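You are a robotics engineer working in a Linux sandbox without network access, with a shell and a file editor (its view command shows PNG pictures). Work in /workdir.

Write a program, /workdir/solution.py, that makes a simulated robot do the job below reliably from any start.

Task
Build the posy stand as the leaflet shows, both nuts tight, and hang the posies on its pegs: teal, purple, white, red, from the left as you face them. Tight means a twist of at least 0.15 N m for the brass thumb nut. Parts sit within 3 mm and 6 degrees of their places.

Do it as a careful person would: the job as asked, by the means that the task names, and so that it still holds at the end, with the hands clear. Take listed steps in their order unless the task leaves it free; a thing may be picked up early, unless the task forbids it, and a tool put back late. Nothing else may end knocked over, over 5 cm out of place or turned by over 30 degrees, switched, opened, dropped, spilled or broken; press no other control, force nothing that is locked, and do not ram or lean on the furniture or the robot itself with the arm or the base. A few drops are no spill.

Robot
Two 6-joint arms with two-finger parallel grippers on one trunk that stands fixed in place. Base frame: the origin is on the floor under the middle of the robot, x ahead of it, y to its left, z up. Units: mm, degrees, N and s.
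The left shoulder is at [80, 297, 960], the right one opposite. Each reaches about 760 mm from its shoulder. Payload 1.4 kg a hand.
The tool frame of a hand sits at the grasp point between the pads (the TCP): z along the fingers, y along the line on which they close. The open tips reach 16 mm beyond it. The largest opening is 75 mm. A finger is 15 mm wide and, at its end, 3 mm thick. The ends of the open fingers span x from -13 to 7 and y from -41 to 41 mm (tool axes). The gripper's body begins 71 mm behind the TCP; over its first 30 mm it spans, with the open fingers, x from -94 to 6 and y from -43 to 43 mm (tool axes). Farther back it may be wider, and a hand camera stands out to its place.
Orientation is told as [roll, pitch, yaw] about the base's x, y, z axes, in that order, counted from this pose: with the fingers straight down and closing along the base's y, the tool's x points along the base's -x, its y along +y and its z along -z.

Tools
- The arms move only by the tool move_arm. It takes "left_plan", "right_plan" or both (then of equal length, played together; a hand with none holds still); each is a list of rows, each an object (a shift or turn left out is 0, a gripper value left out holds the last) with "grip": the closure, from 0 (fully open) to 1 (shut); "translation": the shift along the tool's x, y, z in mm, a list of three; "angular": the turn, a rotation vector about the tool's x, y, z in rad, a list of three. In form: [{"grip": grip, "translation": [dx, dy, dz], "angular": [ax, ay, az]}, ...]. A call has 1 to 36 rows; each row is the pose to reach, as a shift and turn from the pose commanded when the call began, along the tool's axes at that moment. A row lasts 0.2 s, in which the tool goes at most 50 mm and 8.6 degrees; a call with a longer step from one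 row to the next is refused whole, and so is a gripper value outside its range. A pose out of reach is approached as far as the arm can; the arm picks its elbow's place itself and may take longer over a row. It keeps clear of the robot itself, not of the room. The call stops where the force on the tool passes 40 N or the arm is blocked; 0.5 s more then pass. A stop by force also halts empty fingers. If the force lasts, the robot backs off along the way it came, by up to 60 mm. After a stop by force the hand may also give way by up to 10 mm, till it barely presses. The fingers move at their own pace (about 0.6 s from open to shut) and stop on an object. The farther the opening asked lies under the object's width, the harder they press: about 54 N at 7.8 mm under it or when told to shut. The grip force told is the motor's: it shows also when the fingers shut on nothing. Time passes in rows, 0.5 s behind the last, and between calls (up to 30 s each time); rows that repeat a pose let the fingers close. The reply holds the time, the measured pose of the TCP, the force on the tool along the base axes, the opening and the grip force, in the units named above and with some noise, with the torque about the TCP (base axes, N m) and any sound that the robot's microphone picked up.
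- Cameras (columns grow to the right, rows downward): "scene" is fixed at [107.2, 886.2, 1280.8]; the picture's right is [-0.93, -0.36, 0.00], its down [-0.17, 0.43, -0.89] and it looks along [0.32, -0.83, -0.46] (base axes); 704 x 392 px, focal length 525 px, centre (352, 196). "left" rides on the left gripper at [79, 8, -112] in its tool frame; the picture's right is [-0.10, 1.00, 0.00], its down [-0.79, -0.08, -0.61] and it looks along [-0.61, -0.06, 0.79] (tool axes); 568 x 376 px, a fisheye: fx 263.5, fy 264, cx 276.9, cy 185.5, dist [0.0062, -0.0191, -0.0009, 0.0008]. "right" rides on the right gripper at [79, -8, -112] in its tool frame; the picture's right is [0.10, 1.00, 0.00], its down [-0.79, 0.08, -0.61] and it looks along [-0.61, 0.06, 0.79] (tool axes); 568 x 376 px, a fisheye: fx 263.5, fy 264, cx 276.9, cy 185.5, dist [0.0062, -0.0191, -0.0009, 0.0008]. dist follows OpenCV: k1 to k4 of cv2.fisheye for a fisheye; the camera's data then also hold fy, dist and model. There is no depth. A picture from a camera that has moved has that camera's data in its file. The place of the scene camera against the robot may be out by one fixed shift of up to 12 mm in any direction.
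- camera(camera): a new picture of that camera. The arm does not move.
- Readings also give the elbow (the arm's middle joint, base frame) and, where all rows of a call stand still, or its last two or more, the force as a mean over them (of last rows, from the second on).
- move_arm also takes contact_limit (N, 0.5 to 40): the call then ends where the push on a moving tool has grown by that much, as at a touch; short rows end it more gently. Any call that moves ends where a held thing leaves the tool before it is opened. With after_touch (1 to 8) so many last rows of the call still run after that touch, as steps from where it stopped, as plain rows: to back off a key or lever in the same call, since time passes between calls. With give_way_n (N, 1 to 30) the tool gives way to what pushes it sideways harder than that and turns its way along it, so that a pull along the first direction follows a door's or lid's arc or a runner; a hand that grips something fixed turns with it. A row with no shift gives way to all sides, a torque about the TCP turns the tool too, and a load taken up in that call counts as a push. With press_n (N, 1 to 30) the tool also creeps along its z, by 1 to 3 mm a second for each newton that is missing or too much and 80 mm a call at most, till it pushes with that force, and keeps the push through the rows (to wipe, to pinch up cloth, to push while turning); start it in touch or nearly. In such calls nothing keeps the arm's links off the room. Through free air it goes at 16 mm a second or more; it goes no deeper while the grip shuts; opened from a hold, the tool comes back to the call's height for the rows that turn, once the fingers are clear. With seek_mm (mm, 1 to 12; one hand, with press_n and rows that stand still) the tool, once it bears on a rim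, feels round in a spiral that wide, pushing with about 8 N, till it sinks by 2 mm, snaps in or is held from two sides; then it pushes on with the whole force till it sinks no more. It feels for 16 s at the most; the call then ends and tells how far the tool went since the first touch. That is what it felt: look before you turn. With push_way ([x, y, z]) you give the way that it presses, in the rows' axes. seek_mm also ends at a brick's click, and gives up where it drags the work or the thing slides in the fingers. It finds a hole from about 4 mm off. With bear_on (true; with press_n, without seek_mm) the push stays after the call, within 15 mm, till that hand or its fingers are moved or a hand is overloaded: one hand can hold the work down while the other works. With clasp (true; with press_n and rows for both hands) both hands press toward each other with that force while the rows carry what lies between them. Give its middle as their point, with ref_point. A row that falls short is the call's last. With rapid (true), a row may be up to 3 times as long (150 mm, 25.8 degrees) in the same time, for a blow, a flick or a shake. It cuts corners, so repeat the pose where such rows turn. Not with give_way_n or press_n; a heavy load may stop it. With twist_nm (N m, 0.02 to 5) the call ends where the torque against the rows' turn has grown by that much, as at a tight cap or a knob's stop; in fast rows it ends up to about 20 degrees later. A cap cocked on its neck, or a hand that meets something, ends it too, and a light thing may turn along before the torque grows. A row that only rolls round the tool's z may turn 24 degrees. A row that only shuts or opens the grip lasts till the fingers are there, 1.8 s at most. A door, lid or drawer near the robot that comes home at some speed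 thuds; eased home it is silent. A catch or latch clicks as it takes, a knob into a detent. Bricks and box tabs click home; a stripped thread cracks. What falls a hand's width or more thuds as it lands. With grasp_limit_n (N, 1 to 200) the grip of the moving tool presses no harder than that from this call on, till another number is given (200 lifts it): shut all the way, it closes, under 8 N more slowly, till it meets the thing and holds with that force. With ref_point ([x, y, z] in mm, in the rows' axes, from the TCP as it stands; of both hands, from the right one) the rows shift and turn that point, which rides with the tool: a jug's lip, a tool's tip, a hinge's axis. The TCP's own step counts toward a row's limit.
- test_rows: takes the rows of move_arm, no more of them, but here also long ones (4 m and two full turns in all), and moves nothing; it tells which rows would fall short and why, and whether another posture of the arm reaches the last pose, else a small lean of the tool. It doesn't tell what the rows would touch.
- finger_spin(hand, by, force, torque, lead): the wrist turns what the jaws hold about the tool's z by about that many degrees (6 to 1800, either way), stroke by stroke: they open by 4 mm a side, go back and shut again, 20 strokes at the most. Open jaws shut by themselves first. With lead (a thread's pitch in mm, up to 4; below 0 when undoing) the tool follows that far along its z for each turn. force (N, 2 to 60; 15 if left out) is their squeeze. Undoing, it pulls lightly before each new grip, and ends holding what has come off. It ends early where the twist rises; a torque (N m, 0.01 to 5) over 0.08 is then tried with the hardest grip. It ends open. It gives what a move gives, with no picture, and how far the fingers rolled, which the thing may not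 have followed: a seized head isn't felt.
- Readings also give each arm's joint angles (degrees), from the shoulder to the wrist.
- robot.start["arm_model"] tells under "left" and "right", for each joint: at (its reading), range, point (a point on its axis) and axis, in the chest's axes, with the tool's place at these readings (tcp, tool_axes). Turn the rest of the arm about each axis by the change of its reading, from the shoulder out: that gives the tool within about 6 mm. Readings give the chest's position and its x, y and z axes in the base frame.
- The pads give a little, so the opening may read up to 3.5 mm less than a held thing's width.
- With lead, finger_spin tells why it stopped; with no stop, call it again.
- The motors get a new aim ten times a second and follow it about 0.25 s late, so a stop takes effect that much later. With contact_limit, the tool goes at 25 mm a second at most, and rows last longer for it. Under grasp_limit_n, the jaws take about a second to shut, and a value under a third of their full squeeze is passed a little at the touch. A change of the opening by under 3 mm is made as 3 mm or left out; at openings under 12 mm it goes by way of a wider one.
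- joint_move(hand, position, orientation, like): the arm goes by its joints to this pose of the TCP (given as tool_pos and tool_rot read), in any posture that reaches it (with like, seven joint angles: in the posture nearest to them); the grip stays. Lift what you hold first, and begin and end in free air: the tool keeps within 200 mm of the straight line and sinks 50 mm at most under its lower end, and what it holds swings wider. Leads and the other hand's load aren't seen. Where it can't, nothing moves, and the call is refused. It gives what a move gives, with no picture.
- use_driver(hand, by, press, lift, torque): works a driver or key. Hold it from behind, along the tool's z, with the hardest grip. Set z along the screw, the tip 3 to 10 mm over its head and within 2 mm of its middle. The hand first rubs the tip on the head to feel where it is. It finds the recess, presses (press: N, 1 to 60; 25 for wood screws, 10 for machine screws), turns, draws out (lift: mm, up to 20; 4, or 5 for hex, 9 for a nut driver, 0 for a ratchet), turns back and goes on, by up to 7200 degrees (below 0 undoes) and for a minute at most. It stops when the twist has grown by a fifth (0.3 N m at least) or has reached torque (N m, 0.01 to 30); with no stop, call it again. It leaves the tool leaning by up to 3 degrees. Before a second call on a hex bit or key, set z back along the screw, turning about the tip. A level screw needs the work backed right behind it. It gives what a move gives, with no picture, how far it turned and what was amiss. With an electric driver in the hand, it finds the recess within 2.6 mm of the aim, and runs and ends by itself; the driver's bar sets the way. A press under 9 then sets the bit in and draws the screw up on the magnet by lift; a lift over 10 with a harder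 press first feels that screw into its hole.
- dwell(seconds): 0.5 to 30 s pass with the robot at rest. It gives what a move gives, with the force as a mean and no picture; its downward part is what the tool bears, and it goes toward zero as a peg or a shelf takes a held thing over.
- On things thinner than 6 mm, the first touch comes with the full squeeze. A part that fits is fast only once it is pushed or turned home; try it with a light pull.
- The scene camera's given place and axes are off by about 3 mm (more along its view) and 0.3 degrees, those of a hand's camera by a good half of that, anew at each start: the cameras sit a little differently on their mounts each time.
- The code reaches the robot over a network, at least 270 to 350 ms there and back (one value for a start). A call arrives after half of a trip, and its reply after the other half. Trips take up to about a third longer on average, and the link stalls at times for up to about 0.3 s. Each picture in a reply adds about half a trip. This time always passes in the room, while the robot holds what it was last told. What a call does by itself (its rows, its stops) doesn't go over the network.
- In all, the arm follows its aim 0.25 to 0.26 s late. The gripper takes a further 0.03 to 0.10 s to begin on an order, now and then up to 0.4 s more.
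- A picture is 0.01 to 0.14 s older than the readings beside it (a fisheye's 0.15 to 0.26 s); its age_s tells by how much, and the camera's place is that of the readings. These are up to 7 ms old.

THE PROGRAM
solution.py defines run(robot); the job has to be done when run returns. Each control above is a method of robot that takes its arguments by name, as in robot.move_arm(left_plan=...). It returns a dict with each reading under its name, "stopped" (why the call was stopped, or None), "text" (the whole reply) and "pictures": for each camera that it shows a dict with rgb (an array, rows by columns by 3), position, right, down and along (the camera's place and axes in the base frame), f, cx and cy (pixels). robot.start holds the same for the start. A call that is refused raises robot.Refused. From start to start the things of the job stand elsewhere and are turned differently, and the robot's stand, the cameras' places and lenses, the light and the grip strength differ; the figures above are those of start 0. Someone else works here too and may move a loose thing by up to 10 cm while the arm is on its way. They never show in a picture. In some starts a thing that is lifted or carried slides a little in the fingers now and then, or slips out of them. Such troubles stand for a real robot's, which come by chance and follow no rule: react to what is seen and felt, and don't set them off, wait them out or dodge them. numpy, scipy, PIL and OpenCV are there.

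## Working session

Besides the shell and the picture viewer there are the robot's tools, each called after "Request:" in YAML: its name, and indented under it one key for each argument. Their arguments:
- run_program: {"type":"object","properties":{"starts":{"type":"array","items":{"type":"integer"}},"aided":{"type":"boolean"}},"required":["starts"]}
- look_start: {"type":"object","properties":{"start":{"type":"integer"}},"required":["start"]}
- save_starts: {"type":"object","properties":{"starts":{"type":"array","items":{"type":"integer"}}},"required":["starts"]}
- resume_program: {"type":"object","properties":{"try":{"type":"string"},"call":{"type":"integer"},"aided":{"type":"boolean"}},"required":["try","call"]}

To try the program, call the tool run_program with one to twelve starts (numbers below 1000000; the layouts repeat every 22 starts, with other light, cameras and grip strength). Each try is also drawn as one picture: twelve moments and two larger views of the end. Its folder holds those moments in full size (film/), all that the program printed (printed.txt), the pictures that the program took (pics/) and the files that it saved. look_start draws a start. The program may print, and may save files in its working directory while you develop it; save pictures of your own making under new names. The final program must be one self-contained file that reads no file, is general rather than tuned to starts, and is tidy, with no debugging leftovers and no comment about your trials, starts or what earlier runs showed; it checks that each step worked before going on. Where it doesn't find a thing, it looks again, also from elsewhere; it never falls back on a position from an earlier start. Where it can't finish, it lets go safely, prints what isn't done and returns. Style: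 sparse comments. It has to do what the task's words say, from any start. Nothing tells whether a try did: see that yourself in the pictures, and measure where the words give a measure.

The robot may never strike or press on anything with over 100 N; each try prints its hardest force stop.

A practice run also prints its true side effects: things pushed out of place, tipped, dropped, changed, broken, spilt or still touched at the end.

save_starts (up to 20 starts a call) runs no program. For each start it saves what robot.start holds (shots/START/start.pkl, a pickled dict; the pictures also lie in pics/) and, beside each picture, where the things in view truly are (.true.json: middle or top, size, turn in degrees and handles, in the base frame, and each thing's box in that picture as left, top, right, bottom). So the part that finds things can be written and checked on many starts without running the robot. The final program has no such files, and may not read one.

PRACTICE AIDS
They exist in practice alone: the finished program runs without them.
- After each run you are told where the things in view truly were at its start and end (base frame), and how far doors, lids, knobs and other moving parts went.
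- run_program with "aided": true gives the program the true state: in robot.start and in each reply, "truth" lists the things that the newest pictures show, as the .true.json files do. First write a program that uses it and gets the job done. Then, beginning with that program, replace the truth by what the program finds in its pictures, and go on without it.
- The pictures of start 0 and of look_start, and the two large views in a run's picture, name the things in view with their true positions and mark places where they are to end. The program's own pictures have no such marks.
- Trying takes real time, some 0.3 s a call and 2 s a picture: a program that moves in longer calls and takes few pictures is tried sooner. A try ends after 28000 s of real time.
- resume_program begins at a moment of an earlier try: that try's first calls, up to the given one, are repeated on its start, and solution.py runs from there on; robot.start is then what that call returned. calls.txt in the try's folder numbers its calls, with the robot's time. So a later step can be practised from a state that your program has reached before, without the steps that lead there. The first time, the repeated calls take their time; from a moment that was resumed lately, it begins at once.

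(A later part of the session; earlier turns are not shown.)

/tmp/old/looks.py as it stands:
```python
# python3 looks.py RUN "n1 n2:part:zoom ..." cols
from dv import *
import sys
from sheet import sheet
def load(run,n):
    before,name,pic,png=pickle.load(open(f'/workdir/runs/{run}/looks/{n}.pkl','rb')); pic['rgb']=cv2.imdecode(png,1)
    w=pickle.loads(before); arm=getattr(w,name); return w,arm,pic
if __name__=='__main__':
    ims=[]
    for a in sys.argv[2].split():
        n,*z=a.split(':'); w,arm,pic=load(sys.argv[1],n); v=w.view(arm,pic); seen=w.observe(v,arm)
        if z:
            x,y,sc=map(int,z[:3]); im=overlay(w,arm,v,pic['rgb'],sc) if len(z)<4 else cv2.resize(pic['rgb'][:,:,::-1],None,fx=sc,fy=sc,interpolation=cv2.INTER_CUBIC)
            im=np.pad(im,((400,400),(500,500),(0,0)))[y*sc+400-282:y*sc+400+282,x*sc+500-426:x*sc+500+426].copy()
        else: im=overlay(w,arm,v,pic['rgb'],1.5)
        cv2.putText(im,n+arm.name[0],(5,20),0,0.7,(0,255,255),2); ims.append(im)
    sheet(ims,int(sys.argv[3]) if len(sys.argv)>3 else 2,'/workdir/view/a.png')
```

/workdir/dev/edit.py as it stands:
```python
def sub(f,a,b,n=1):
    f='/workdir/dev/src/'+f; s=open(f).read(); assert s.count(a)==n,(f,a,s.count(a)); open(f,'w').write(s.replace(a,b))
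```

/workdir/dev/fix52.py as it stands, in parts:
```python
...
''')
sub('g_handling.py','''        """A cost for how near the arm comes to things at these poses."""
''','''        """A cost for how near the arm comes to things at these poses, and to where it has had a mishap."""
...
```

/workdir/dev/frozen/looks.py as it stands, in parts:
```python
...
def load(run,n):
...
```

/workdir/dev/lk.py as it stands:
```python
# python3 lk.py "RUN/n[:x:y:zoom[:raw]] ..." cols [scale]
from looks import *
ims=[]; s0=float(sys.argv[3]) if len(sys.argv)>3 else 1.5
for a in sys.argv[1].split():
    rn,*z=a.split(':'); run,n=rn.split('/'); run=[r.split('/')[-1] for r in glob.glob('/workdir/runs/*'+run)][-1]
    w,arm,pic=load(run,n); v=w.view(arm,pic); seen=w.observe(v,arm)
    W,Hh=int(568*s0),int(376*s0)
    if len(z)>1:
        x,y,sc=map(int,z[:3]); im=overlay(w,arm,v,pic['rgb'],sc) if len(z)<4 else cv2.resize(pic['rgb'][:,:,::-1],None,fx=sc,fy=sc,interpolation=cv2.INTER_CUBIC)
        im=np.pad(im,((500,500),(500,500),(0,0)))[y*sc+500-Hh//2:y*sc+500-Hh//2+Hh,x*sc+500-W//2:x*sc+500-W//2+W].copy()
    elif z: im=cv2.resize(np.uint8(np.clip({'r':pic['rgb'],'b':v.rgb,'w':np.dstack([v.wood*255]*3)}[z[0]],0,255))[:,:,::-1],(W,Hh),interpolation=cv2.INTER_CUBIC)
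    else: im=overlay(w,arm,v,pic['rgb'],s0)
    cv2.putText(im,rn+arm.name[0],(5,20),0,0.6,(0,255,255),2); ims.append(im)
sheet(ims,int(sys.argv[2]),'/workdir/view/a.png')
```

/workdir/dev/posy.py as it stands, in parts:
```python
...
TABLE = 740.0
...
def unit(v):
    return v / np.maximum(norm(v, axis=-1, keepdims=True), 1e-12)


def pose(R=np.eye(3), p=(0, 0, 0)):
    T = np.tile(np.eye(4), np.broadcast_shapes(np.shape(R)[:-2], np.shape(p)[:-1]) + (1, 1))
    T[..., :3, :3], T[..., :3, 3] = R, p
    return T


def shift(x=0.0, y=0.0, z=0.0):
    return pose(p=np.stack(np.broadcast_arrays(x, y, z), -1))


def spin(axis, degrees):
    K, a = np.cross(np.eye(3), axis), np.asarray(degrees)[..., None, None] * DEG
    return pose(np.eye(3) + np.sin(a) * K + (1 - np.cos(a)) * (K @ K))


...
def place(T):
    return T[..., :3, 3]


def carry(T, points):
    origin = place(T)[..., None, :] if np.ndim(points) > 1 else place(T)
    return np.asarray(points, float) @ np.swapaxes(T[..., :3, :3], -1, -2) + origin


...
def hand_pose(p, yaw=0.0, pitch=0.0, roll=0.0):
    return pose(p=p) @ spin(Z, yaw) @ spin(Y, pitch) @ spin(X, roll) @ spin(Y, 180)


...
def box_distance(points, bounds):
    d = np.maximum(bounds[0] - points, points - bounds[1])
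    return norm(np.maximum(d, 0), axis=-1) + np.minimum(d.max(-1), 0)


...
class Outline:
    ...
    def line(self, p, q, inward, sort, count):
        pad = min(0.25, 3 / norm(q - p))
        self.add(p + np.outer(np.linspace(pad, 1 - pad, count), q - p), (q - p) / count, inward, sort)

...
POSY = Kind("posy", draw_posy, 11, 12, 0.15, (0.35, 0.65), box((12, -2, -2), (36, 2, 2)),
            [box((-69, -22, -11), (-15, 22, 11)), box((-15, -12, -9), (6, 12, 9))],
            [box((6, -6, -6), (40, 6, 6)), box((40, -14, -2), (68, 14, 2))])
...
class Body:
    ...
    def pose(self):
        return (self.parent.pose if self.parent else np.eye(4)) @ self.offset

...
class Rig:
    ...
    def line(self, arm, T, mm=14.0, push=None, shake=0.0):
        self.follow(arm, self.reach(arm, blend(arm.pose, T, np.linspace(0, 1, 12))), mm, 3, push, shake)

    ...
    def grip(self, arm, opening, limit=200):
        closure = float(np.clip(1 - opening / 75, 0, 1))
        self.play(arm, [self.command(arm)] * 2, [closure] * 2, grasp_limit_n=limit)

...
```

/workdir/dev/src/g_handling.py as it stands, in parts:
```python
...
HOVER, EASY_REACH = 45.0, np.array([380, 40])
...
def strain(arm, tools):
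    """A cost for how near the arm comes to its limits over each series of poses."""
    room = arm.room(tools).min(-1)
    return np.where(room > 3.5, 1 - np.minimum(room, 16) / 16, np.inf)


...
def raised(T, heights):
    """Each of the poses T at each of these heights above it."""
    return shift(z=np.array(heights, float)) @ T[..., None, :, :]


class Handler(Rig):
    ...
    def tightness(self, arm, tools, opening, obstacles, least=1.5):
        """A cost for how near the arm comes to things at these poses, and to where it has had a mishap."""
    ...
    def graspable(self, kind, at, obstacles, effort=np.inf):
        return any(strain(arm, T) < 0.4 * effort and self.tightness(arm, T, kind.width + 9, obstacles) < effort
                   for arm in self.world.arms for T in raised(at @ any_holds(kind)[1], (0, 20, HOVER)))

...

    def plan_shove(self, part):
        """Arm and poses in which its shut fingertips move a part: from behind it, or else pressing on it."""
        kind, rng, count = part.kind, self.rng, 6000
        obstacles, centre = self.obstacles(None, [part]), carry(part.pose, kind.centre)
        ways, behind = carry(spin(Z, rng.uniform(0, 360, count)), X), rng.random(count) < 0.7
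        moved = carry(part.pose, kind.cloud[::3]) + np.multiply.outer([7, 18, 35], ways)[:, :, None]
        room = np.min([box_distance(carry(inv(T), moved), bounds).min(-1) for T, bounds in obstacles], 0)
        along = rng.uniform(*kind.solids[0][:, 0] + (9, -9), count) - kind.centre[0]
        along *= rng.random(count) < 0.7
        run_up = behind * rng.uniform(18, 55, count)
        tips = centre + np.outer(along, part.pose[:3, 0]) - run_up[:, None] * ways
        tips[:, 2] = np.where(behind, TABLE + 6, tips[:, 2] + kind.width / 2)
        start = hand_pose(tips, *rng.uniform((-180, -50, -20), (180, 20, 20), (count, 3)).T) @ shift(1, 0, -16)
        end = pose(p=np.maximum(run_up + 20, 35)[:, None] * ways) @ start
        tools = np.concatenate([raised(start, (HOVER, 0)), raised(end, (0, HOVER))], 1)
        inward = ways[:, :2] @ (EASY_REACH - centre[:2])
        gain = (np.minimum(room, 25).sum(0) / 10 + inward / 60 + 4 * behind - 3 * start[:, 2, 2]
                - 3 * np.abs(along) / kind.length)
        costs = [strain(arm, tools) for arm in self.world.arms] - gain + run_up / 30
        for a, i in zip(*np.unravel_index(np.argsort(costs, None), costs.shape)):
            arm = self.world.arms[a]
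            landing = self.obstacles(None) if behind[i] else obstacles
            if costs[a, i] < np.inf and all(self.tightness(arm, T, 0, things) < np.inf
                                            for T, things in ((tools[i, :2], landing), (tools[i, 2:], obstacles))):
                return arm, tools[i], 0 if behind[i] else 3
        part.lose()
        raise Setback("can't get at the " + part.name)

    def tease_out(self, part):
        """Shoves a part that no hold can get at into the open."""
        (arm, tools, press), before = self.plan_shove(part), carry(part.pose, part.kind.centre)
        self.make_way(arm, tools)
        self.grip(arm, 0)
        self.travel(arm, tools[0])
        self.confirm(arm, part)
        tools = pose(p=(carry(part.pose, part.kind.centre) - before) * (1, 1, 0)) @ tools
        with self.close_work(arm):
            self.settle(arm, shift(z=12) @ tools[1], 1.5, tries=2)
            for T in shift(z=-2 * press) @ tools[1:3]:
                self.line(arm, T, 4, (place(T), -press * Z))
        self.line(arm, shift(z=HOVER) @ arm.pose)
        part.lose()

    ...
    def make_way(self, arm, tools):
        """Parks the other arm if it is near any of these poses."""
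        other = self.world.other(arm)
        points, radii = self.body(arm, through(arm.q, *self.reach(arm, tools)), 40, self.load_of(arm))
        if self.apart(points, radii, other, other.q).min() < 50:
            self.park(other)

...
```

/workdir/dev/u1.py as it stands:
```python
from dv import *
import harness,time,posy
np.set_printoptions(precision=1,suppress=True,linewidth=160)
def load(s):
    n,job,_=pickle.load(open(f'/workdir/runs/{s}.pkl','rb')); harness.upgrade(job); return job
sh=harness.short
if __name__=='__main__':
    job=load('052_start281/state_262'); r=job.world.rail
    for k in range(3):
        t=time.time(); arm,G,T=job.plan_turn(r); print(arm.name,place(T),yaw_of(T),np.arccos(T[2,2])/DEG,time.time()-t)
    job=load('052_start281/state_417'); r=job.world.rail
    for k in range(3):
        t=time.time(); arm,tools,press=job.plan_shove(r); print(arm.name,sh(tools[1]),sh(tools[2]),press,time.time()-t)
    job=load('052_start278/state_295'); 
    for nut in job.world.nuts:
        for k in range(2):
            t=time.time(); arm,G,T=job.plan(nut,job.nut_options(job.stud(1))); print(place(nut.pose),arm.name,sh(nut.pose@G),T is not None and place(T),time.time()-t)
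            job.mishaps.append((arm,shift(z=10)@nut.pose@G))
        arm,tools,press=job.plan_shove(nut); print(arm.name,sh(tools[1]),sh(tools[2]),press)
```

```bash
cd /workdir/dev; cat src/h_job.py
```

```text
# The job

SIDE_HOLD = holds(POST, [88], [0], [21])[0]
SKEWS = np.array([0, -8, 8, -16, 16, -24, 24])
TWIST, FREE_RUN = 0.33, 1900
PLAY = {POST: scatter(0.3, 0.45), RAIL: scatter((1.5, 1.5, 0.3), (1, 0.1, 0.4)), NUT: scatter((0.3, 0.3, 0.8), 1),
        POSY: twists(shift(RING)) * scatter((1, 1, 4), (12, 4, 2))}


def socket(side, quarter=0):
    return shift(side * SPAN, 0, BASE_TOP - TENON) @ spin(Z, 90 * np.asarray(quarter)) @ spin(Y, -90)


def hook(peg, out=0.0, rise=0.0, skew=0.0):
    """Where a posy hangs in the rail's frame, drawn out along its peg and lifted."""
    on_peg = peg * X + (PEG_ROOT + PEG_TIP) / 2 + out * unit(PEG_TIP - PEG_ROOT)
    ring = on_peg + (rise - RING_RADIUS + RING_WIRE + 2) * Z
    return pose(p=ring) @ spin(Z, 90 + skew) @ spin(Y, -90) @ shift(-RING)


def awkwardness(T):
    """How far a place of the stand is from those where both arms work well; up to 1 will do."""
    x, y = T[..., 0, 3], T[..., 1, 3]
    return np.max([np.abs(x - 453) / 20, np.abs(y - 55) / 80, np.abs(wrap(yaw_of(T) + 92 - 0.1 * y)) / 11], 0)


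class Job(Handler):

    def __init__(self, robot):
        super().__init__(robot)
        self.planted, self.started, self.turned, self.tight = {}, {}, {}, set()
        self.slid, self.complete = 0, False

    def watch(self, arm, target, tools, elevation=35, skip=(), distance=(150, 230), slant=0.0):
        """Brings the other hand's camera to see the target from the side while this arm is at these poses."""
        other, tools = self.world.other(arm), np.array(tools)
        own = unit((carry(tools[-1], place(arm.camera.offset)) - target) * (1, 1, 0))

        def prefer(v):
            overlap = (unit(v * (1, 1, 0)) @ own) ** 2
            return -1.4 * np.abs(overlap - slant) - np.abs(np.arcsin(v[:, 2]) / DEG - elevation) / 50

        for farther in (1, 1.4, 1.9):
            T = self.viewpoint(other, target, prefer, farther * np.array(distance), self.reach(arm, tools), skip)
            if T is not None:
                with suppress(Setback):
                    self.grip(other, 0)
                    self.travel(other, T)
                    return (other,)
        return ()

    def align(self, arm, target, point, watchers, within):
        """Settles a point of the held part where target() puts it, until the cameras agree. Tells if they see it."""
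        part = arm.held
        for _ in range(3):
            self.settle(arm, target() @ inv(part.offset), within, carry(part.offset, point), 2)
            seen = self.sees(part, arm, *watchers) or self.check_hold(arm, *watchers)
            if seen and norm((carry(target(), point) - carry(part.pose, point))[:2]) < 1.3 * within:
                break
        return seen

    def carry_to(self, arm, T, mm=5.0, press=0.0, point=(0, 0, 0), shake=1.0):
        """Moves the held part straight to T, pressing down with this point of it if that meets something."""
        self.line(arm, T @ inv(arm.held.offset), mm, (carry(T, point), -press * Z), shake)

    def unsettle(self, share=1.0):
        """Allows for a touch having shifted the base, or what sits on it within its play."""
        world = self.world
        world.base.loosen(share * scatter((0.7, 0.7, 0), (0, 0, 0.3)))
        for part in world.posts + [world.rail]:
            if part.parent is world.base:
                part.reset(world.base, part.local, PLAY[part.kind])

    def insert(self, arm, above, point, watchers, within, press):
        """Lowers the held part until it enters; above(h) is its pose with that point h over the entry."""
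        part = arm.held
        self.unsettle()
        self.check_hold(arm, *watchers)
        for attempt in range(12):
            aside = pose(p=carry(spin(Z, 137.5 * attempt), 0.65 * np.sqrt(max(attempt - 1, 0)) * X))
            if not self.align(arm, lambda: aside @ above(4.5), point, watchers, within):
                raise Setback("the %s doesn't lie in the fingers as it should" % part.name)
            self.carry_to(arm, aside @ above(-7), 3, press, point)
            self.check_hold(arm, *watchers)
            if (carry(part.pose, point) - carry(above(0), point))[2] < -4:
                return
            self.carry_to(arm, aside @ above(7), shake=0)
            self.unsettle()
            self.sees(part, arm, *watchers)
        raise Setback("the %s won't go into its place" % part.name)

    def press_home(self, arm, seat, watchers):
        """The last few millimetres may be left to the part's weight."""
        part = arm.held
        for press, allowed in ((1, 1.5), (2, 2), (3, 8)):
            self.carry_to(arm, seat(), 4, press)
            self.check_hold(arm, *watchers)
            if (carry(part.pose, part.kind.cloud) - carry(seat(), part.kind.cloud))[:, 2].mean() < allowed:
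                return self.line(arm, arm.pose, shake=1.0)
        raise Setback("the %s sticks on its way home" % part.name)

    def mount(self, arm, parent, local, opening):
        """Lets go of the held part at its place on the stand."""
        part = arm.held
        self.let_go(arm, opening)
        part.reset(parent, local, PLAY[part.kind])

    def expect(self, arm, *parts):
        """Makes sure that fitted parts are in their places, looking from elsewhere if need be."""
        unseen = set(parts)
        if arm:
            unseen -= {p for p, seen in self.look(arm)[1].items() if seen}
        for part in parts:
            for attempt in range(5):
                if part in unseen:
                    self.unsettle(3 * attempt)
                    seen = self.inspect(carry(part.pose, part.kind.middle),
                                        lambda v: 0.5 * self.rng.random(len(v)) - v[:, 0],
                                        (170, 300), [part, self.world.rail])
                    unseen -= {p for p in seen if seen[p]}
            if part in unseen:
                part.lose()
                raise Setback("the %s isn't in its place" % part.name)

    def post_costs(self, arm, G, side, post):
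        """What it takes to set a post into a socket with this hold, for each of its four turns."""
        tools = raised(self.world.base.pose @ socket(side, range(4)) @ G, (0, 25, 55))
        return [cost + (cost < np.inf and self.tightness(arm, T, 40, self.obstacles(arm, [post]), 5))
                for cost, T in zip(strain(arm, tools), tools)]

    def post_options(self, post, side):
        return [(min(self.post_costs(arm, G, side, post)) + G[0, 3] / 200 - G[0, 2], arm, G)
                for arm in self.world.arms for G in holds(POST, (62, 76, 90), [0], (11, 16, 21, 26))]

    def plant_post(self, post, side):
        base = self.world.base
        arm = self.fetch(post, self.post_options(post, side))
        seat = socket(side, np.argmin(self.post_costs(arm, inv(post.offset), side, post)))

        def above(height):
            return shift(z=TENON + height) @ base.pose @ seat

        tools = np.array([above(35), above(-TENON), above(5)]) @ inv(post.offset)
        self.make_way(arm, tools)
        self.travel(arm, tools[0])
        with self.close_work(arm):
            watchers = self.watch(arm, carry(base.pose, (side * SPAN, 0, 45)), tools, skip=[post, base])
            self.insert(arm, above, (0, 0, 0), watchers, 1.3, 3.0)
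            self.press_home(arm, lambda: above(-TENON), watchers)
        self.mount(arm, base, seat, 45)
        self.planted[side] = post
        self.line(arm, arm.pose @ shift(z=-50))
        self.expect(arm, post)

    def slides(self):
        """Ways for the base to a good place, within the ground and past as few parts as can be."""
        base, rng, count = self.world.base, self.rng, 1500
        y = rng.uniform(5, 110, count)
        goals = np.c_[rng.uniform(442, 464, count), y]
        turn = wrap(0.1 * y - 92 + rng.uniform(-5, 5, count) - yaw_of(base.pose))
        turn -= 360 * np.sign(turn) * (np.abs(turn) > 130) * rng.integers(2, size=count)
        bulge = rng.normal(0, 1, (count, 1, 2)) * (15 + np.abs(turn) / 4)[:, None, None]
        s = np.linspace(0, 1, 31)[:, None]
        xy = place(base.pose)[:2] * (1 - s) + goals[:, None] * s + bulge * np.sin(np.pi * s)
        turns = spin(Z, yaw_of(base.pose) + turn[:, None] * s.T)
        extent = carry(turns, corners(BASE.solids[0]))[..., :2].max(-2)
        xy = np.minimum(np.maximum(xy, self.ground[0] + extent), self.ground[1] - extent - 5)
        paths = shift(xy[..., 0], xy[..., 1], TABLE) @ turns
        costs = awkwardness(paths[:, -1]) + np.abs(turn) / 200 + norm(np.diff(xy, axis=1), axis=-1).sum(1) / 300
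        for part in self.lying_parts():
            points = carry(part.pose, np.unique(part.kind.cloud * (1, 1, 0), axis=0))
            gaps = box_distance(carry(inv(paths[:, 2::2]), points)[..., :2], BASE.solids[0][:, :2])
            costs += 1.5 * (gaps.min((1, 2)) < 14)
        return paths[np.argsort(costs)]

    def lying_parts(self):
        return [p for p in self.world.parts if p.parent is None and p.kind is not BASE]

    def grabs(self, path):
        """Splits a way of the base into stretches (arm, side, seat, poses), each dragged in one hold."""
        choices, stretches, at = [], [], 0
        for arm, side, quarter in product(self.world.arms, (-1, 1), range(4)):
            tools = (path @ socket(side, quarter) @ SIDE_HOLD)[:, None] @ shift(z=np.array([0, -55]))
            choices.append((arm, side, socket(side, quarter), tools, np.r_[arm.room(tools).min(1), 0]))
        while at < len(path) - 1:
            best, most = None, at + 0.5
            for arm, side, seat, tools, room in choices:
                end = at - 1
                while room[end + 1] > 5 and self.tightness(
                        arm, tools[end + 1], 50, self.walls_and([(path[end + 1], FRAME[side < 0])]), 12) < np.inf:
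                    end += 1
                if end > at and end + min(room[at:end + 1].min(), 20) / 21 > most:
                    best, most = (arm, side, seat, path[at:end + 1]), end + min(room[at:end + 1].min(), 20) / 21
            if not best:
                return None
            stretches.append(best)
            at = int(most)
        return stretches

    def walls_and(self, things):
        return [(np.eye(4), wall) for wall in self.walls] + things

    def bring_base(self):
        """Clears a way and slides the base, by its posts, to where the arms can finish the stand."""
        rail = self.world.rail
        self.free_up(rail)
        for path in self.slides()[:200:8]:
            stretches = self.grabs(path)
            self.goal, self.reserved = path[-1], [(T, BASE.solids[0] + [[-4], [4]]) for T in path[::2]]
            try:
                if stretches and self.plan(rail, self.options(rail, path[-1])):
                    break
            except Setback:
                continue
        else:
            raise Setback("no way to bring the base within reach")
        for part in self.lying_parts():
            if self.in_the_way(part, self.reserved) or self.gets_hemmed_in(part):
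                self.make_ready(part, self.options(part, self.goal))
        for arm, side, seat, poses in stretches:
            self.drag(arm, self.planted[side], seat, poses)
        self.goal, self.reserved, self.slid = None, [], self.slid + 1

    def gets_hemmed_in(self, part):
        """Whether a hand can get at this part with ease now, but not once the stand is in its place."""
        later = self.obstacles(None, [part, self.world.base] + self.world.posts) + self.coming(part)
        handy = partial(self.graspable, part.kind, part.pose, effort=1.6)
        return not handy(later) and handy(self.obstacles(None, [part]))

    def drag(self, arm, post, seat, path):
        """Slides the base by a post, in short legs so that a slip leaves it near where it is thought to be."""
        base = self.world.base
        post.reset(base, seat, PLAY[POST])
        self.park(self.world.other(arm))
        self.grip(arm, 50)
        self.travel(arm, post.pose @ SIDE_HOLD @ shift(z=-55))
        self.look(arm)
        self.settle(arm, post.pose @ SIDE_HOLD @ shift(z=-35), 1.5, tries=2)
        self.settle(arm, post.pose @ SIDE_HOLD, 1.2, tries=2)
        self.grip(arm, 0)
        hold = inv(base.pose) @ arm.pose
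        legs = np.cumsum(norm(np.diff(carry(path, corners(BASE.solids[0])), axis=0), axis=-1).max(1)) // 30
        try:
            for T in path[1:][np.diff(legs, append=-1) != 0] @ hold:
                self.line(arm, T, 7, (place(T), -0.5 * Z))
                if arm.opening < POST.width - 6:
                    raise Setback("the post slipped out")
                base.lay(arm.pose @ inv(hold), 4, 2)
            # Friction has kept the soft joints short by this lag.
            self.play(arm, self.command(arm) + np.outer(np.linspace(0.2, 1, 5), self.command(arm) - arm.q))
            self.line(arm, lying(BASE, arm.pose @ inv(hold)) @ hold, 4, shake=1.0)
            base.lay(arm.pose @ inv(hold), 4, 2)
        except Setback:
            base.lose()
            raise
        finally:
            self.grip(arm, 45)
            self.line(arm, arm.pose @ shift(z=-55))
            self.look(arm)

    def options(self, part, stand):
        """The holds (cost, arm, hold) in which a part can go onto the stand at this place."""
        if part.kind is RAIL:
            return self.rail_options(stand)
        if part.kind is POSY:
            return self.posy_options(stand, PEGS[COLOURS.index(part.name)])
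        return [o for side in (-1, 1) for o in self.nut_options(carry(stand, (side * SPAN, 0, STUD_TOP)))]

    def rail_options(self, stand):
        frame = self.walls_and([(stand, b) for b in FRAME[:2]])
        return [(strain(arm, tools) + self.tightness(arm, tools, 45, frame, 4) + abs(G[0, 3]) / 150 + G[2, 2], arm, G)
                for arm in self.world.arms for G in holds(RAIL, (0, -60, 60), (0, 180), range(-15, -51, -5), 5)
                for tools in [raised(stand @ RAIL_SEAT @ G, (0, 35, 60))] if strain(arm, tools) < np.inf]

    def stud(self, side):
        return carry(self.planted[side].pose, STUD_TIP * X)

    def fit_rail(self):
        base, rail = self.world.base, self.world.rail
        arm = self.fetch(rail, self.options(rail, base.pose))
        far = max((-1, 1), key=lambda side: norm(self.stud(side) - arm.chain.root))

        def above(side, height, other_height):
            end = self.stud(side) + height * Z
            along = unit(end - self.stud(-side) - other_height * Z) * side
            across = unit(np.cross(Z, along))
            return pose(np.c_[along, across, np.cross(along, across)], end - side * SPAN * along)

        tools = np.array([above(far, 25, 25), above(far, -35, -35), above(far, 0, 8)]) @ inv(rail.offset)
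        self.make_way(arm, tools)
        self.travel(arm, tools[0])
        with self.close_work(arm):
            watchers = self.watch(arm, self.stud(far), tools, 15, [rail, self.planted[far]])
            self.insert(arm, lambda h: above(far, h, max(h + 10, 6)), far * SPAN * X, watchers, 1.0, 0.7)
            watchers = self.watch(arm, self.stud(-far), tools, 35, [rail, self.planted[-far]]) or watchers
            self.insert(arm, lambda h: above(-far, h, min(h - 6, -9)), -far * SPAN * X, watchers, 1.0, 0.7)
            self.press_home(arm, lambda: base.pose @ RAIL_SEAT, watchers)
        self.mount(arm, base, RAIL_SEAT, 42)
        self.line(arm, shift(z=10) @ arm.pose @ shift(z=-40))
        self.expect(arm, rail)

    def sweep(self, arm, top, G):
        """The headings, in turning order, through which this hold can run a nut down from the stud's top."""
        yaws = np.arctan2(*(top - arm.chain.root)[1::-1]) / DEG + np.arange(100, -101, -4)
        good = arm.room(raised(pose(p=top) @ spin(Z, yaws) @ G, (-14, 10))).min(1) > 5
        middle = len(yaws) // 2
        return yaws[np.r_[np.cumprod(good[middle::-1])[:0:-1], np.cumprod(good[middle:])] > 0]

    def nut_options(self, top, headings=range(0, 360, 10)):
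        options = []
        for arm, pitch in product(self.world.arms, range(-15, -41, -5)):
            span = len(self.sweep(arm, top, holds(NUT, [0], [0], [pitch])[0]))
            options += [(3.5 - span / 10 - pitch / 30, arm, G) for G in holds(NUT, [0], headings, [pitch]) if span > 15]
        return options

    def start_nut(self, nut, side):
        """Slips a nut over a stud, down to where the thread begins."""
        post = self.planted[side]
        arm = self.fetch(nut, self.nut_options(self.stud(side)))
        heading = yaw_of(inv(nut.offset) @ spin(Y, 180))
        yaws = self.sweep(arm, self.stud(side), spin(Z, -heading) @ inv(nut.offset))
        if len(yaws) < 8:
            raise Setback("the nut lies askew in the fingers")

        def above(height):
            return pose(p=self.stud(side) + height * Z) @ spin(Z, np.median(yaws) - heading)

        tools = np.array([above(22), above(0)]) @ inv(nut.offset)
        self.make_way(arm, tools)
        self.travel(arm, tools[0])
        with self.close_work(arm):
            watchers = self.watch(arm, self.stud(side), tools, 10, [post, self.world.rail])
            self.insert(arm, above, (0, 0, 0), watchers, 0.8, 0.5)
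            self.line(arm, arm.pose, shake=1.0)
        self.mount(arm, post, shift(STUD_TIP - 7) @ spin(Y, 90), 40)
        self.started[side], self.turned[nut] = nut, 0
        self.line(arm, shift(z=25) @ arm.pose)
        self.expect(arm, nut)

    def tighten(self, nut, side):
        """Runs a nut down in long, light strokes and, near its seat, draws it up in small steps."""
        _, arm, G = min(self.nut_options(self.stud(side), [0]), key=lambda o: o[0], default=(0, None, 0))
        if not arm:
            raise DeadEnd("the nut is out of reach")
        yaws = self.sweep(arm, self.stud(side), G)

        def tools(yaw, lift=0):
            return shift(z=lift) @ pose(p=place(nut.pose)) @ spin(Z, yaw) @ G

        def height():
            return nut.offset[0, 3] - SHOULDER - RAIL_TOP

        def swing_back(lift, looking):
            """Looks from both ends of the stroke fix the nut's place."""
            if looking:
                self.unsettle(2)
                nut.reset(nut.parent, shift(nut.offset[0, 3]) @ spin(Y, 90), PLAY[NUT])
                self.look(arm)
            self.curve(arm, tools(yaws[::-1], lift), 24, 7.5, shake=1.0)
            if looking:
                self.look(arm)
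            if norm(place(arm.pose - tools(yaws[0]))) > 1.8:
                self.settle(arm, tools(yaws[0]), 1.5, tries=2)

        self.park(self.world.other(arm))
        self.grip(arm, 40)
        self.travel(arm, tools(yaws[-1], 25))
        with self.close_work(arm):
            swing_back(15, True)
            for stroke in range(int(3600 / np.ptp(yaws))):
                push = (place(nut.pose), -1.0 * Z * (height() > 4.5))
                if height() > 1 and self.turned[nut] < FREE_RUN:
                    self.turned[nut] += np.ptp(yaws)
                    self.pinch(arm, 20)
                    self.curve(arm, tools(yaws), 20, 7, push)
                elif self.draw_up(arm, tools(np.arange(yaws[0], yaws[-1], -1)), push):
                    break
                nut.local = shift(-np.clip(height(), 0, np.ptp(yaws) / 360)) @ nut.local
                self.grip(arm, 40)
                swing_back(0, stroke % 3 == 2)
            else:
                raise Setback("the nut doesn't get tight")
        self.grip(arm, 44)
        self.line(arm, shift(z=25) @ arm.pose)
        self.unsettle(6)
        nut.loosen(PLAY[NUT])
        self.expect(arm, nut)
        if height() > 1.5:
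            raise Setback("the nut binds above its seat")
        self.tight.add(nut)

    def pinch(self, arm, force):
        self.grip(arm, 0, force)
        if abs(arm.opening - NUT.width + 1) > 3.5:
            raise Setback("missed the nut on its stud")

    def draw_up(self, arm, tools, push):
        """Steps through poses a degree apart, with the hardest grip, until the twist is well over what is asked."""
        self.pinch(arm, 200)
        at = 8
        while at < len(tools):
            self.line(arm, tools[at], push=push)
            if arm.twist > TWIST:
                return True
            at += 3 if arm.twist > TWIST / 2 else 8
        return False

    def posy_costs(self, arm, G, stand, peg):
        """What it takes to hang a posy with this hold, for each of the SKEWS."""
        tools = stand @ RAIL_SEAT @ np.stack([hook(peg, out, 6, SKEWS) for out in (0, 30, 60)], 1) @ G
        frame = self.walls_and([(stand, b) for b in FRAME[:2] + [RAIL.solids[0] + place(RAIL_SEAT)]])
        return [cost + abs(skew) / 6 + (cost < np.inf and self.tightness(arm, T, 30, frame, 4))
                for cost, skew, T in zip(strain(arm, tools), SKEWS, tools)]

    def posy_options(self, stand, peg):
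        return [(min(self.posy_costs(arm, G, stand, peg)), arm, G)
                for arm in self.world.arms for G in holds(POSY, [19], [0], range(-10, 26, 5))]

    def hang(self, posy, peg):
        base, rail = self.world.base, self.world.rail
        arm = self.fetch(posy, self.posy_options(base.pose, peg))
        skew = SKEWS[np.argmin(self.posy_costs(arm, inv(posy.offset), base.pose, peg))]

        def before(out, rise=6):
            return rail.pose @ hook(peg, out, rise, skew)

        tools = np.array([before(0), before(55), before(30)]) @ inv(posy.offset)
        self.make_way(arm, tools)
        self.travel(arm, tools[1])
        with self.close_work(arm):
            for elevation in (25, 50):
                watchers = self.watch(arm, carry(before(35), RING * X), tools, elevation, [posy, rail], (170, 280), 0.3)
                if self.check_hold(arm, *watchers):
                    break
            self.align(arm, lambda: before(30), RING * X, watchers, 2.0)
            self.carry_to(arm, before(0), 5)
            self.settle(arm, before(0, 1) @ inv(posy.offset), 1.2, carry(posy.offset, RING * X), 2)
        self.mount(arm, rail, hook(peg), 30)
        self.line(arm, before(55, 1) @ inv(before(0, 1)) @ arm.pose)
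        self.expect(arm, posy)

    def loose(self, parts):
        return [p for p in parts if p not in self.world.fitted()]

    def review(self):
        self.expect(None, *self.world.fitted())

    def final_check(self):
        self.review()
        self.complete = True

    def next_step(self):
        """The first step of the leaflet that isn't done yet, with its arguments."""
        world, base = self.world, self.world.base
        self.planted, self.started = ({side: p for side, p in fitted.items() if not self.loose([p])}
                                      for fitted in (self.planted, self.started))
        self.tight &= set(self.started.values())
        for side in sorted((-1, 1), key=lambda s: carry(base.pose, s * SPAN * X)[1]):
            if side not in self.planted:
                return self.plant_post, min(self.loose(world.posts), key=lambda p: p.pose[0, 3]), side
        if self.loose([world.rail]):
            return (self.bring_base,) if awkwardness(base.pose) > 1 + 0.1 * self.slid else (self.fit_rail,)
        for side in (1, -1):
            if side not in self.started:
                return self.start_nut, min(self.loose(world.nuts), key=lambda p: p.pose[1, 3]), side
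            if self.started[side] not in self.tight:
                return self.tighten, self.started[side], side
        for posy, peg in zip(world.posies, PEGS):
            if self.loose([posy]):
                return self.hang, posy, peg
        return (self.final_check,)

    def empty_hands(self):
        for arm in self.world.arms:
            if arm.held:
                self.lay_aside(arm)

    def work(self):
        """Takes step after step; after a setback it first empties the hands and takes stock."""
        while self.setbacks < 25:
            try:
                self.empty_hands()
                if self.ground is None:
                    self.survey()
                self.find(self.world.base)
                self.review()
                while not self.complete:
                    for part in self.world.parts:
                        self.find(part)
                    step, *arguments = self.next_step()
                    step(*arguments)
                return
            except (Setback, ValueError) as setback:
                print("Setback:", setback)
                self.goal, self.reserved, self.setbacks = None, [], self.setbacks + 1
        raise DeadEnd("too many setbacks")

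    def withdraw(self):
        for action in [self.empty_hands] * 2 + [partial(self.park, arm) for arm in self.world.arms] * 2:
            with suppress(Setback):
                action()

    def unfinished(self):
        world = self.world
        return (["the %s isn't on the stand" % p.name for p in self.loose(world.parts[1:])]
                + ["a nut isn't tight" for nut in world.nuts if nut not in self.tight])


def run(robot):
    job = Job(robot)
    try:
        job.work()
        print("The stand is built and the posies hang on it.")
    except DeadEnd as reason:
        print("Stopped: %s. Not done: %s." % (reason, "; ".join(job.unfinished()) or "the final check"))
    finally:
        job.withdraw()
```

```bash
cd /workdir/dev; cat src/b_shapes.py
```

```text
# Shapes

RIM, CREASE, HOLE = range(3)
SPAN, BASE_TOP, RAIL_TOP, NUT_TOP, WAIST = 135.0, 26.0, 22.0, 14.0, 4.0
TENON, SHOULDER, STUD_TIP = 19.5, 194.4, 229.5
PEGS = (-90.0, -30.0, 30.0, 90.0)
PEG_ROOT, PEG_TIP = np.array([0, -11, 11.0]), np.array([0, -44, 17.6])
RING, RING_RADIUS, RING_WIRE = 53.6, 12.3, 1.9
COLOURS = ("teal", "purple", "white", "red")


class Outline:
    """Points on a part's edges as seen from an eye, with their tangent and inward directions."""

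    def __init__(self, eye):
        self.eye, self.rows, self.blocks = eye, [], []

    def add(self, points, steps, inward, sort, seen=True):
        columns = [np.broadcast_to(v, points.shape) for v in (points, steps, inward)]
        self.rows.append(np.column_stack(columns + [np.full(len(points), sort)])
                         [np.broadcast_to(seen, len(points))])

    def line(self, p, q, inward, sort, count):
        pad = min(0.25, 3 / norm(q - p))
        self.add(p + np.outer(np.linspace(pad, 1 - pad, count), q - p), (q - p) / count, inward, sort)

    def block(self, bounds, counts, open_end=None):
        self.blocks.append(bounds)
        for a, i, j in product(range(3), (0, 1), (0, 1)):
            b, c = (a + 1) % 3, (a + 2) % 3
            p = bounds[0].copy()
            p[b], p[c] = bounds[i, b], bounds[j, c]
            q = p.copy()
            q[a] = bounds[1, a]
            faces = np.eye(3)[[b, c]] * [[2 * i - 1], [2 * j - 1]]
            facing = faces @ unit(self.eye - (p + q) / 2)
            if facing.max() > 0 and not 0 < facing.min() < 0.12 and not p[0] == q[0] == open_end:
                self.line(p, q, -faces.sum(0), CREASE if facing.min() > 0 else RIM, counts[a])

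    def circle(self, count):
        a = np.arange(count) * 2 * np.pi / count
        out = np.c_[np.cos(a), np.sin(a), 0 * a]
        return out, np.cross(Z, out) * 2 * np.pi / count

    def bore(self, centre, radius, way=1):
        out, steps = self.circle(8)
        self.add(centre + radius * out, radius * steps, -out, HOLE, way * unit(self.eye - centre)[2] > 0.3)

    def drum_end(self, radius, z, way, count, backdrop=None):
        """The circle at the end of an upright drum that faces this way."""
        out, steps = self.circle(count)
        points, front, facing = radius * out + z * Z, out @ self.eye > radius, way * unit(self.eye - z * Z)[2]
        rim = front != (facing > 0)
        if backdrop is not None:
            rim &= ~crosses(points, 2 * points - self.eye, backdrop)
        self.add(points, radius * steps, -out if facing > 0 else -way * Z, RIM, rim)
        self.add(points, radius * steps, -out, CREASE, front & (0.15 < facing < 0.9))

    def rod(self, p, q, radius, count, tip=True):
        along = unit(q - p)
        side = unit(np.cross(along, self.eye - p))
        for s in (-1, 1):
            self.line(p + s * radius * side, q + s * radius * side, -s * side, RIM, count)
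        if tip:
            facing = along @ unit(self.eye - q)
            far = unit(np.cross(side, along)) * -np.sign(facing * (np.cross(side, along) @ (self.eye - q)))
            self.add((q + 0.7 * radius * far)[None], 2 * radius * side, -along, RIM, abs(facing) < 0.8)

    def result(self):
        rows = np.vstack(self.rows)
        for bounds in self.blocks:
            rows = rows[~crosses(rows[:, :3], self.eye, bounds, -0.3)]
        return rows[:, :3], rows[:, 3:6], rows[:, 6:9], rows[:, 9].astype(int)


def draw_base(o):
    o.block(BASE.solids[0], (30, 10, 3))
    square = 7.3 * np.array([[-1, -1, 0], [1, -1, 0], [1, 1, 0], [-1, 1, 0]])
    for x, i in product((-SPAN, SPAN), range(4)):
        centre, p, q = np.array([x, 0, BASE_TOP]), square[i - 1], square[i]
        if o.eye[2] > BASE_TOP + 0.15 * norm(o.eye - centre):
            o.line(centre + p, centre + q, -p - q, HOLE, 3)


def draw_post(o):
    o.block(POST.solids[0], (22, 5, 5))
    o.block(POST.solids[1], (4, 3, 3), open_end=TENON)
    o.rod(SHOULDER * X, STUD_TIP * X, 3.0, 6)


def draw_rail(o):
    o.block(RAIL.solids[0], (30, 4, 4))
    for x in (-SPAN, SPAN):
        o.bore(np.array([x, 0, RAIL_TOP]), 3.6)
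        o.bore(x * X, 3.6, -1)
    for x in PEGS:
        o.rod(PEG_ROOT + x * X, PEG_TIP + x * X, 2.0, 4)


def draw_nut(o):
    """A disc with a collar below it."""
    o.blocks += [box((-x, -y, WAIST), (x, y, NUT_TOP)) for x, y in ((11, 4.5), (8.4, 8.4), (4.5, 11))]
    o.blocks.append(box((-5, -5, 0), (5, 5, WAIST)))
    o.drum_end(11.9, NUT_TOP, 1, 24)
    o.drum_end(11.9, WAIST, -1, 24)
    o.drum_end(7.0, 0, -1, 16, box((-11, -11, WAIST), (11, 11, NUT_TOP)))
    for radius, low, high, count, steep in ((11.9, WAIST, NUT_TOP, 4, 0.93), (7.0, 0, WAIST, 2, 0.3)):
        if abs(unit(o.eye)[2]) < steep:
            o.rod(low * Z, high * Z, radius, count, tip=False)
    o.bore(NUT_TOP * Z, 2.75)
    o.bore(0 * Z, 2.75, -1)


def draw_posy(o):
    out, steps = o.circle(20)
    points = RING * X + RING_RADIUS * out
    side = unit(np.cross(steps, o.eye - points))
    for s in (-1, 1):
        o.add(points + s * RING_WIRE * side, RING_RADIUS * steps, -s * side, RIM, out[:, 0] > -0.7)
    o.rod(10 * X, 38 * X, 6.0, 7, tip=False)


class Kind:
    """rest is the origin's height when the part lies; extras are the thin bits around its solids.

    The core is a box within its wood, twine or brass, whose hue lies in the given range.
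    """

    def __init__(self, name, draw, rest, width, weight, hues, core, solids, extras=()):
        self.name, self.draw, self.rest, self.width, self.weight = name, draw, rest, width, weight
        self.hues, self.core, self.centre = hues, grid(*np.linspace(*core, 4).T), core.mean(0)
        self.middle, self.solids, self.boxes = solids[0].mean(0), solids, solids + list(extras)
        self.cloud = np.vstack([lattice(b) for b in self.boxes])
        self.length = np.ptp(self.cloud[:, 0])


BASE = Kind("base", draw_base, 0, 90, 4.8, (0.5, 0.8), box((-110, -20, 6), (110, 20, 20)),
            [box((-160, -45, 0), (160, 45, BASE_TOP))])
POST = Kind("post", draw_post, 11, 22, 0.66, (0.2, 0.57), box((30, -5, -5), (184, 5, 5)),
            [box((TENON, -11, -11), (SHOULDER, 11, 11)), box((0, -7, -7), (TENON, 7, 7))],
            [box((SHOULDER, -3, -3), (STUD_TIP, 3, 3))])
RAIL = Kind("rail", draw_rail, 0, 22, 1.0, (0.5, 0.8), box((-120, -5, 6), (120, 5, 16)),
            [box((-152, -11, 0), (152, 11, RAIL_TOP))], [box((x - 2, -44, 9), (x + 2, -11, 20)) for x in PEGS])
NUT = Kind("nut", draw_nut, 0, 23, 0.3, (-1, 0.41), box((-6, -6, 6), (6, 6, 12)),
           [box((-10.5, -10.5, 0), (10.5, 10.5, NUT_TOP))])
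POSY = Kind("posy", draw_posy, 11, 12, 0.15, (0.35, 0.65), box((12, -2, -2), (36, 2, 2)),
            [box((-69, -22, -11), (-15, 22, 11)), box((-15, -12, -9), (6, 12, 9))],
            [box((6, -6, -6), (40, 6, 6)), box((40, -14, -2), (68, 14, 2))])

STUD_TOP = BASE_TOP - TENON + STUD_TIP
RAIL_SEAT = shift(z=BASE_TOP - TENON + SHOULDER)
# What rises over the base: the posts, the rail with its pegs, the hanging posies.
FRAME = [box((-148, -13, 0), (-122, 13, STUD_TOP + 4)), box((122, -13, 0), (148, 13, STUD_TOP + 4)),
         box((-152, -45, 195), (152, 11, 225)), box((-115, -40, 80), (115, -15, 225))]

# A finger's sections: z, its back edge's x, its thickness.
FINGER = np.array([[16, -8, 3], [8, -13, 3.5], [-2, -20, 5], [-12, -27, 7], [-27, -36, 14],
                   [-43, -45, 20], [-55, -53, 24], [-68, -60, 24]])
PALM = grid(np.linspace(-94, 6, 5), np.linspace(-46, 46, 7), (-61, -80, -101))
# Balls round the rest of the arm: frame, centre, radius.
BALLS = np.array([[1, 0, 0, z, 48] for z in (0, 65, 130, 195, 264)]
                 + [[2, x, 0, 60, 44] for x in (50, 100, 150, 200)]
                 + [[3, 0, 0, 0, 50], [3, 30, 0, 20, 44], [3, 70, 0, 0, 42], [3, 70, 0, 35, 44], [3, 66, 0, 68, 48]]
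                 + [[6, -44, 0, z, 36] for z in (-120, -150)]
                 + [[6, x, 0, -118, 9] for x in (10, 30, 50)] + [[6, 82, 0, -118, 24]], float)


def finger(side, opening, sections=FINGER):
    return np.array([[x, side * (opening / 2 + y), z] for z, back, thick in sections
                     for x in (6, (6 + back) / 2, back) for y in (0, thick)])
```

```bash
cd /workdir/dev; ls /workdir/shots | head -50 | tr '\n' ' '; cat > r1.py <<'X'
import json,glob,numpy as np
from collections import defaultdict
D=defaultdict(list)
for s in range(22):
    seen={}
    for f in glob.glob(f'/workdir/shots/{s}/pics/*.true.json'):
        t=json.load(open(f)); t=t if isinstance(t,list) else t.get('things',t)
        for x in t: seen[x['name']+str(x['centre'])]=x
    for x in seen.values():
        c=np.array(x['centre']); r=min(np.hypot(c[0]-60,c[1]-y) for y in(300,-300))
        k=[n for n in('posy','nut','post','rail','base','leaf') if n in x['name']]
        if k: D[k[0]].append((round(r),s,c[0],c[1]))
for k,v in D.items(): print(k,len(v),sorted(v)[::-1][:8])
X
python3 r1.py; python3 lk.py "062_start314/697 062_start314/700 062_start314/730 062_start314/710" 2
```

```text
0 1 10 11 12 13 14 15 16 17 18 19 2 20 21 22 23 24 25 26 27 28 29 3 30 31 32 33 34 35 36 37 38 39 4 5 6 7 8 9 base 22 [(652, 17, np.float64(667.0), np.float64(61.0)), (615, 10, np.float64(660.0), np.float64(166.0)), (615, 7, np.float64(648.0), np.float64(120.0)), (614, 2, np.float64(617.0), np.float64(-41.0)), (600, 16, np.float64(605.0), np.float64(49.0)), (590, 6, np.float64(614.0), np.float64(98.0)), (585, 3, np.float64(579.0), np.float64(31.0)), (581, 20, np.float64(558.0), np.float64(1.0))]
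post 44 [(627, 7, np.float64(686.0), np.float64(329.0)), (591, 3, np.float64(650.0), np.float64(271.0)), (566, 2, np.float64(620.0), np.float64(217.0)), (563, 17, np.float64(620.0), np.float64(362.0)), (542, 11, np.float64(598.0), np.float64(364.0)), (541, 10, np.float64(578.0), np.float64(456.0)), (539, 16, np.float64(597.0), np.float64(346.0)), (539, 15, np.float64(594.0), np.float64(374.0))]
rail 22 [(550, 17, np.float64(540.0), np.float64(32.0)), (480, 10, np.float64(509.0), np.float64(130.0)), (473, 3, np.float64(477.0), np.float64(76.0)), (454, 4, np.float64(407.0), np.float64(8.0)), (452, 6, np.float64(464.0), np.float64(97.0)), (449, 8, np.float64(422.0), np.float64(34.0)), (442, 20, np.float64(385.0), np.float64(-1.0)), (436, 16, np.float64(417.0), np.float64(49.0))]
posy 89 [(640, 5, np.float64(658.0), np.float64(-71.0)), (624, 6, np.float64(663.0), np.float64(-139.0)), (567, 19, np.float64(617.0), np.float64(-196.0)), (564, 0, np.float64(593.0), np.float64(-115.0)), (541, 19, np.float64(569.0), np.float64(-116.0)), (524, 15, np.float64(552.0), np.float64(-121.0)), (522, 21, np.float64(573.0), np.float64(-204.0)), (521, 17, np.float64(564.0), np.float64(-168.0))]
nut 44 [(407, 10, np.float64(400.0), np.float64(77.0)), (407, 3, np.float64(372.0), np.float64(-39.0)), (405, 17, np.float64(363.0), np.float64(31.0)), (399, 16, np.float64(334.0), np.float64(-10.0)), (399, 0, np.float64(333.0), np.float64(9.0)), (383, 4, np.float64(312.0), np.float64(-12.0)), (380, 8, np.float64(327.0), np.float64(-30.0)), (378, 10, np.float64(403.0), np.float64(142.0))]
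```

View /workdir/view/a.png

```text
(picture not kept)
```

```bash
cd /workdir/dev; export OMP_NUM_THREADS=1 OPENBLAS_NUM_THREADS=1; cp -r src src_062; cat > /tmp/e1.py <<'X'
from edit import sub
sub('g_handling.py','''    def plan_shove(self, part):
        """Arm and poses in which its shut fingertips move a part: from behind it, or else pressing on it."""
''','''    def plan_tug(self, posy):
        """Arm and poses that draw a posy nearer by its head, with the opening and the push for them."""
        rng, count, obstacles = self.rng, 4000, self.obstacles(None, [posy])
        G = hand_pose((0, 0, TABLE + 5), rng.uniform(-180, 180, count), rng.uniform(-50, -10, count)) @ shift(1, 0, -16)
        start = pose(p=carry(posy.pose, POSY.middle) * (1, 1, 0)) @ shift(z=2) @ G
        pulls = 65 * carry(spin(Z, rng.uniform(0, 360, count)), X)
        tools = np.concatenate([raised(start, (HOVER, 0)), raised(pose(p=pulls) @ start, (0, HOVER))], 1)
        after = pose(p=pulls) @ posy.pose
        room = np.min([box_distance(carry(inv(T) @ after, POSY.cloud), b).min(-1) for T, b in obstacles], 0)
        gain = np.minimum(room, 30) / 10 - 2 * np.abs(start[:, :3, 1] @ posy.pose[:3, 0])
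        costs = [strain(arm, tools) + pulls @ unit(place(posy.pose) - arm.chain.root) / 20 - gain
                 for arm in self.world.arms]
        for a, i in zip(*np.unravel_index(np.argsort(costs, None)[:300], (2, count))):
            arm = self.world.arms[a]
            if (costs[a][i] + self.tightness(arm, tools[i], 70, obstacles) < np.inf
                    and self.graspable(POSY, after[i], obstacles)):
                return arm, tools[i], 70, 0
        return None

    def plan_shove(self, part):
        """The like for shut fingertips that move a part from behind it, or else pressing on it."""
''')
sub('g_handling.py','return arm, tools[i], 0 if behind[i] else 3','return arm, tools[i], 0, 0 if behind[i] else 3')
sub('g_handling.py','''        """Shoves a part that no hold can get at into the open."""
        (arm, tools, press), before = self.plan_shove(part), carry(part.pose, part.kind.centre)
        self.make_way(arm, tools)
        self.grip(arm, 0)
''','''        """Slides a part that no hold can get at into the open."""
        before = carry(part.pose, part.kind.centre)
        arm, tools, opening, press = (part.kind is POSY and self.plan_tug(part)) or self.plan_shove(part)
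        self.make_way(arm, tools)
        self.grip(arm, opening)
''')
sub('g_handling.py','''            for T in shift(z=-2 * press) @ tools[1:3]:
                self.line(arm, T, 4, (place(T), -press * Z))
''','''            for T, then in zip(shift(z=-2 * press) @ tools[1:3], (0, opening)):
                self.line(arm, T, 4, (place(T), -press * Z))
                self.grip(arm, then, 4)
''')
X
PYTHONPATH=. python3 /tmp/e1.py; python3 build.py; cat > /tmp/t1.py <<'X'
from u1 import *
for s in (697,727,778):
    job=load(f'062_start314/state_{s}'); r=job.world.posies[3]; job.find if 0 else 0
    print(s,r.sure,sh(r.pose),carry(r.pose,POSY.middle))
    for k in range(2):
        t=time.time(); o=job.plan_tug(r); print('  ',o and (o[0].name,sh(o[1][1]),sh(o[1][2]),o[0].room(o[1])),round(time.time()-t,1))
X
PYTHONPATH=. python3 /tmp/t1.py
```

```text
Traceback (most recent call last):
  File "/tmp/t1.py", line 1, in <module>
    from u1 import *
  File "/workdir/dev/u1.py", line 1, in <module>
    from dv import *
  File "/workdir/dev/dv.py", line 1, in <module>
    from posy import *
  File "/workdir/dev/posy.py", line 13, in <module>
    import cv2
ModuleNotFoundError: No module named 'cv2'
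```

```bash
cd /workdir/dev; echo "$PYTHONPATH"; export OMP_NUM_THREADS=1 OPENBLAS_NUM_THREADS=1; cp /tmp/t1.py t1.py; python3 t1.py; diff src/g_handling.py src_062/g_handling.py | head -5
```

```text
697 True [ 720.7  -55.1  747.3 -179.3    0.5 -155.8] [682.4 -72.4 746.9]
   ('right', '[670.  -75.6 756.6   0.  -49.5  14.5]', '[606.9 -91.1 756.6   0.  -49.5  14.5]', array([13. , 13.4, 45.6, 45.1])) 2.2
   ('right', '[671.1 -78.6 756.5  -0.  -49.9  28.9]', '[ 616.1 -113.3  756.5   -0.   -49.9   28.9]', array([13.2, 13.5, 44.8, 44.4])) 2.1
727 True [ 715.7  -44.9  746.8 -179.3    3.2  155.1] [677.7 -27.2 744.4]
   None 6.1
   ('right', '[666.2 -32.5 756.9   0.  -48.1  24.8]', '[621.7 -79.8 756.9   0.  -48.1  24.8]', array([ 5. ,  5.5, 35. , 34.4])) 2.1
778 True [ 730.3  -51.5  750.9 -174.1   -0.6  130.1] [703.3 -19.4 751.3]
   None 4.4
   None 4.3
260,278d259
<     def plan_tug(self, posy):
<         """Arm and poses that draw a posy nearer by its head, with the opening and the push for them."""
<         rng, count, obstacles = self.rng, 4000, self.obstacles(None, [posy])
<         G = hand_pose((0, 0, TABLE + 5), rng.uniform(-180, 180, count), rng.uniform(-50, -10, count)) @ shift(1, 0, -16)
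```

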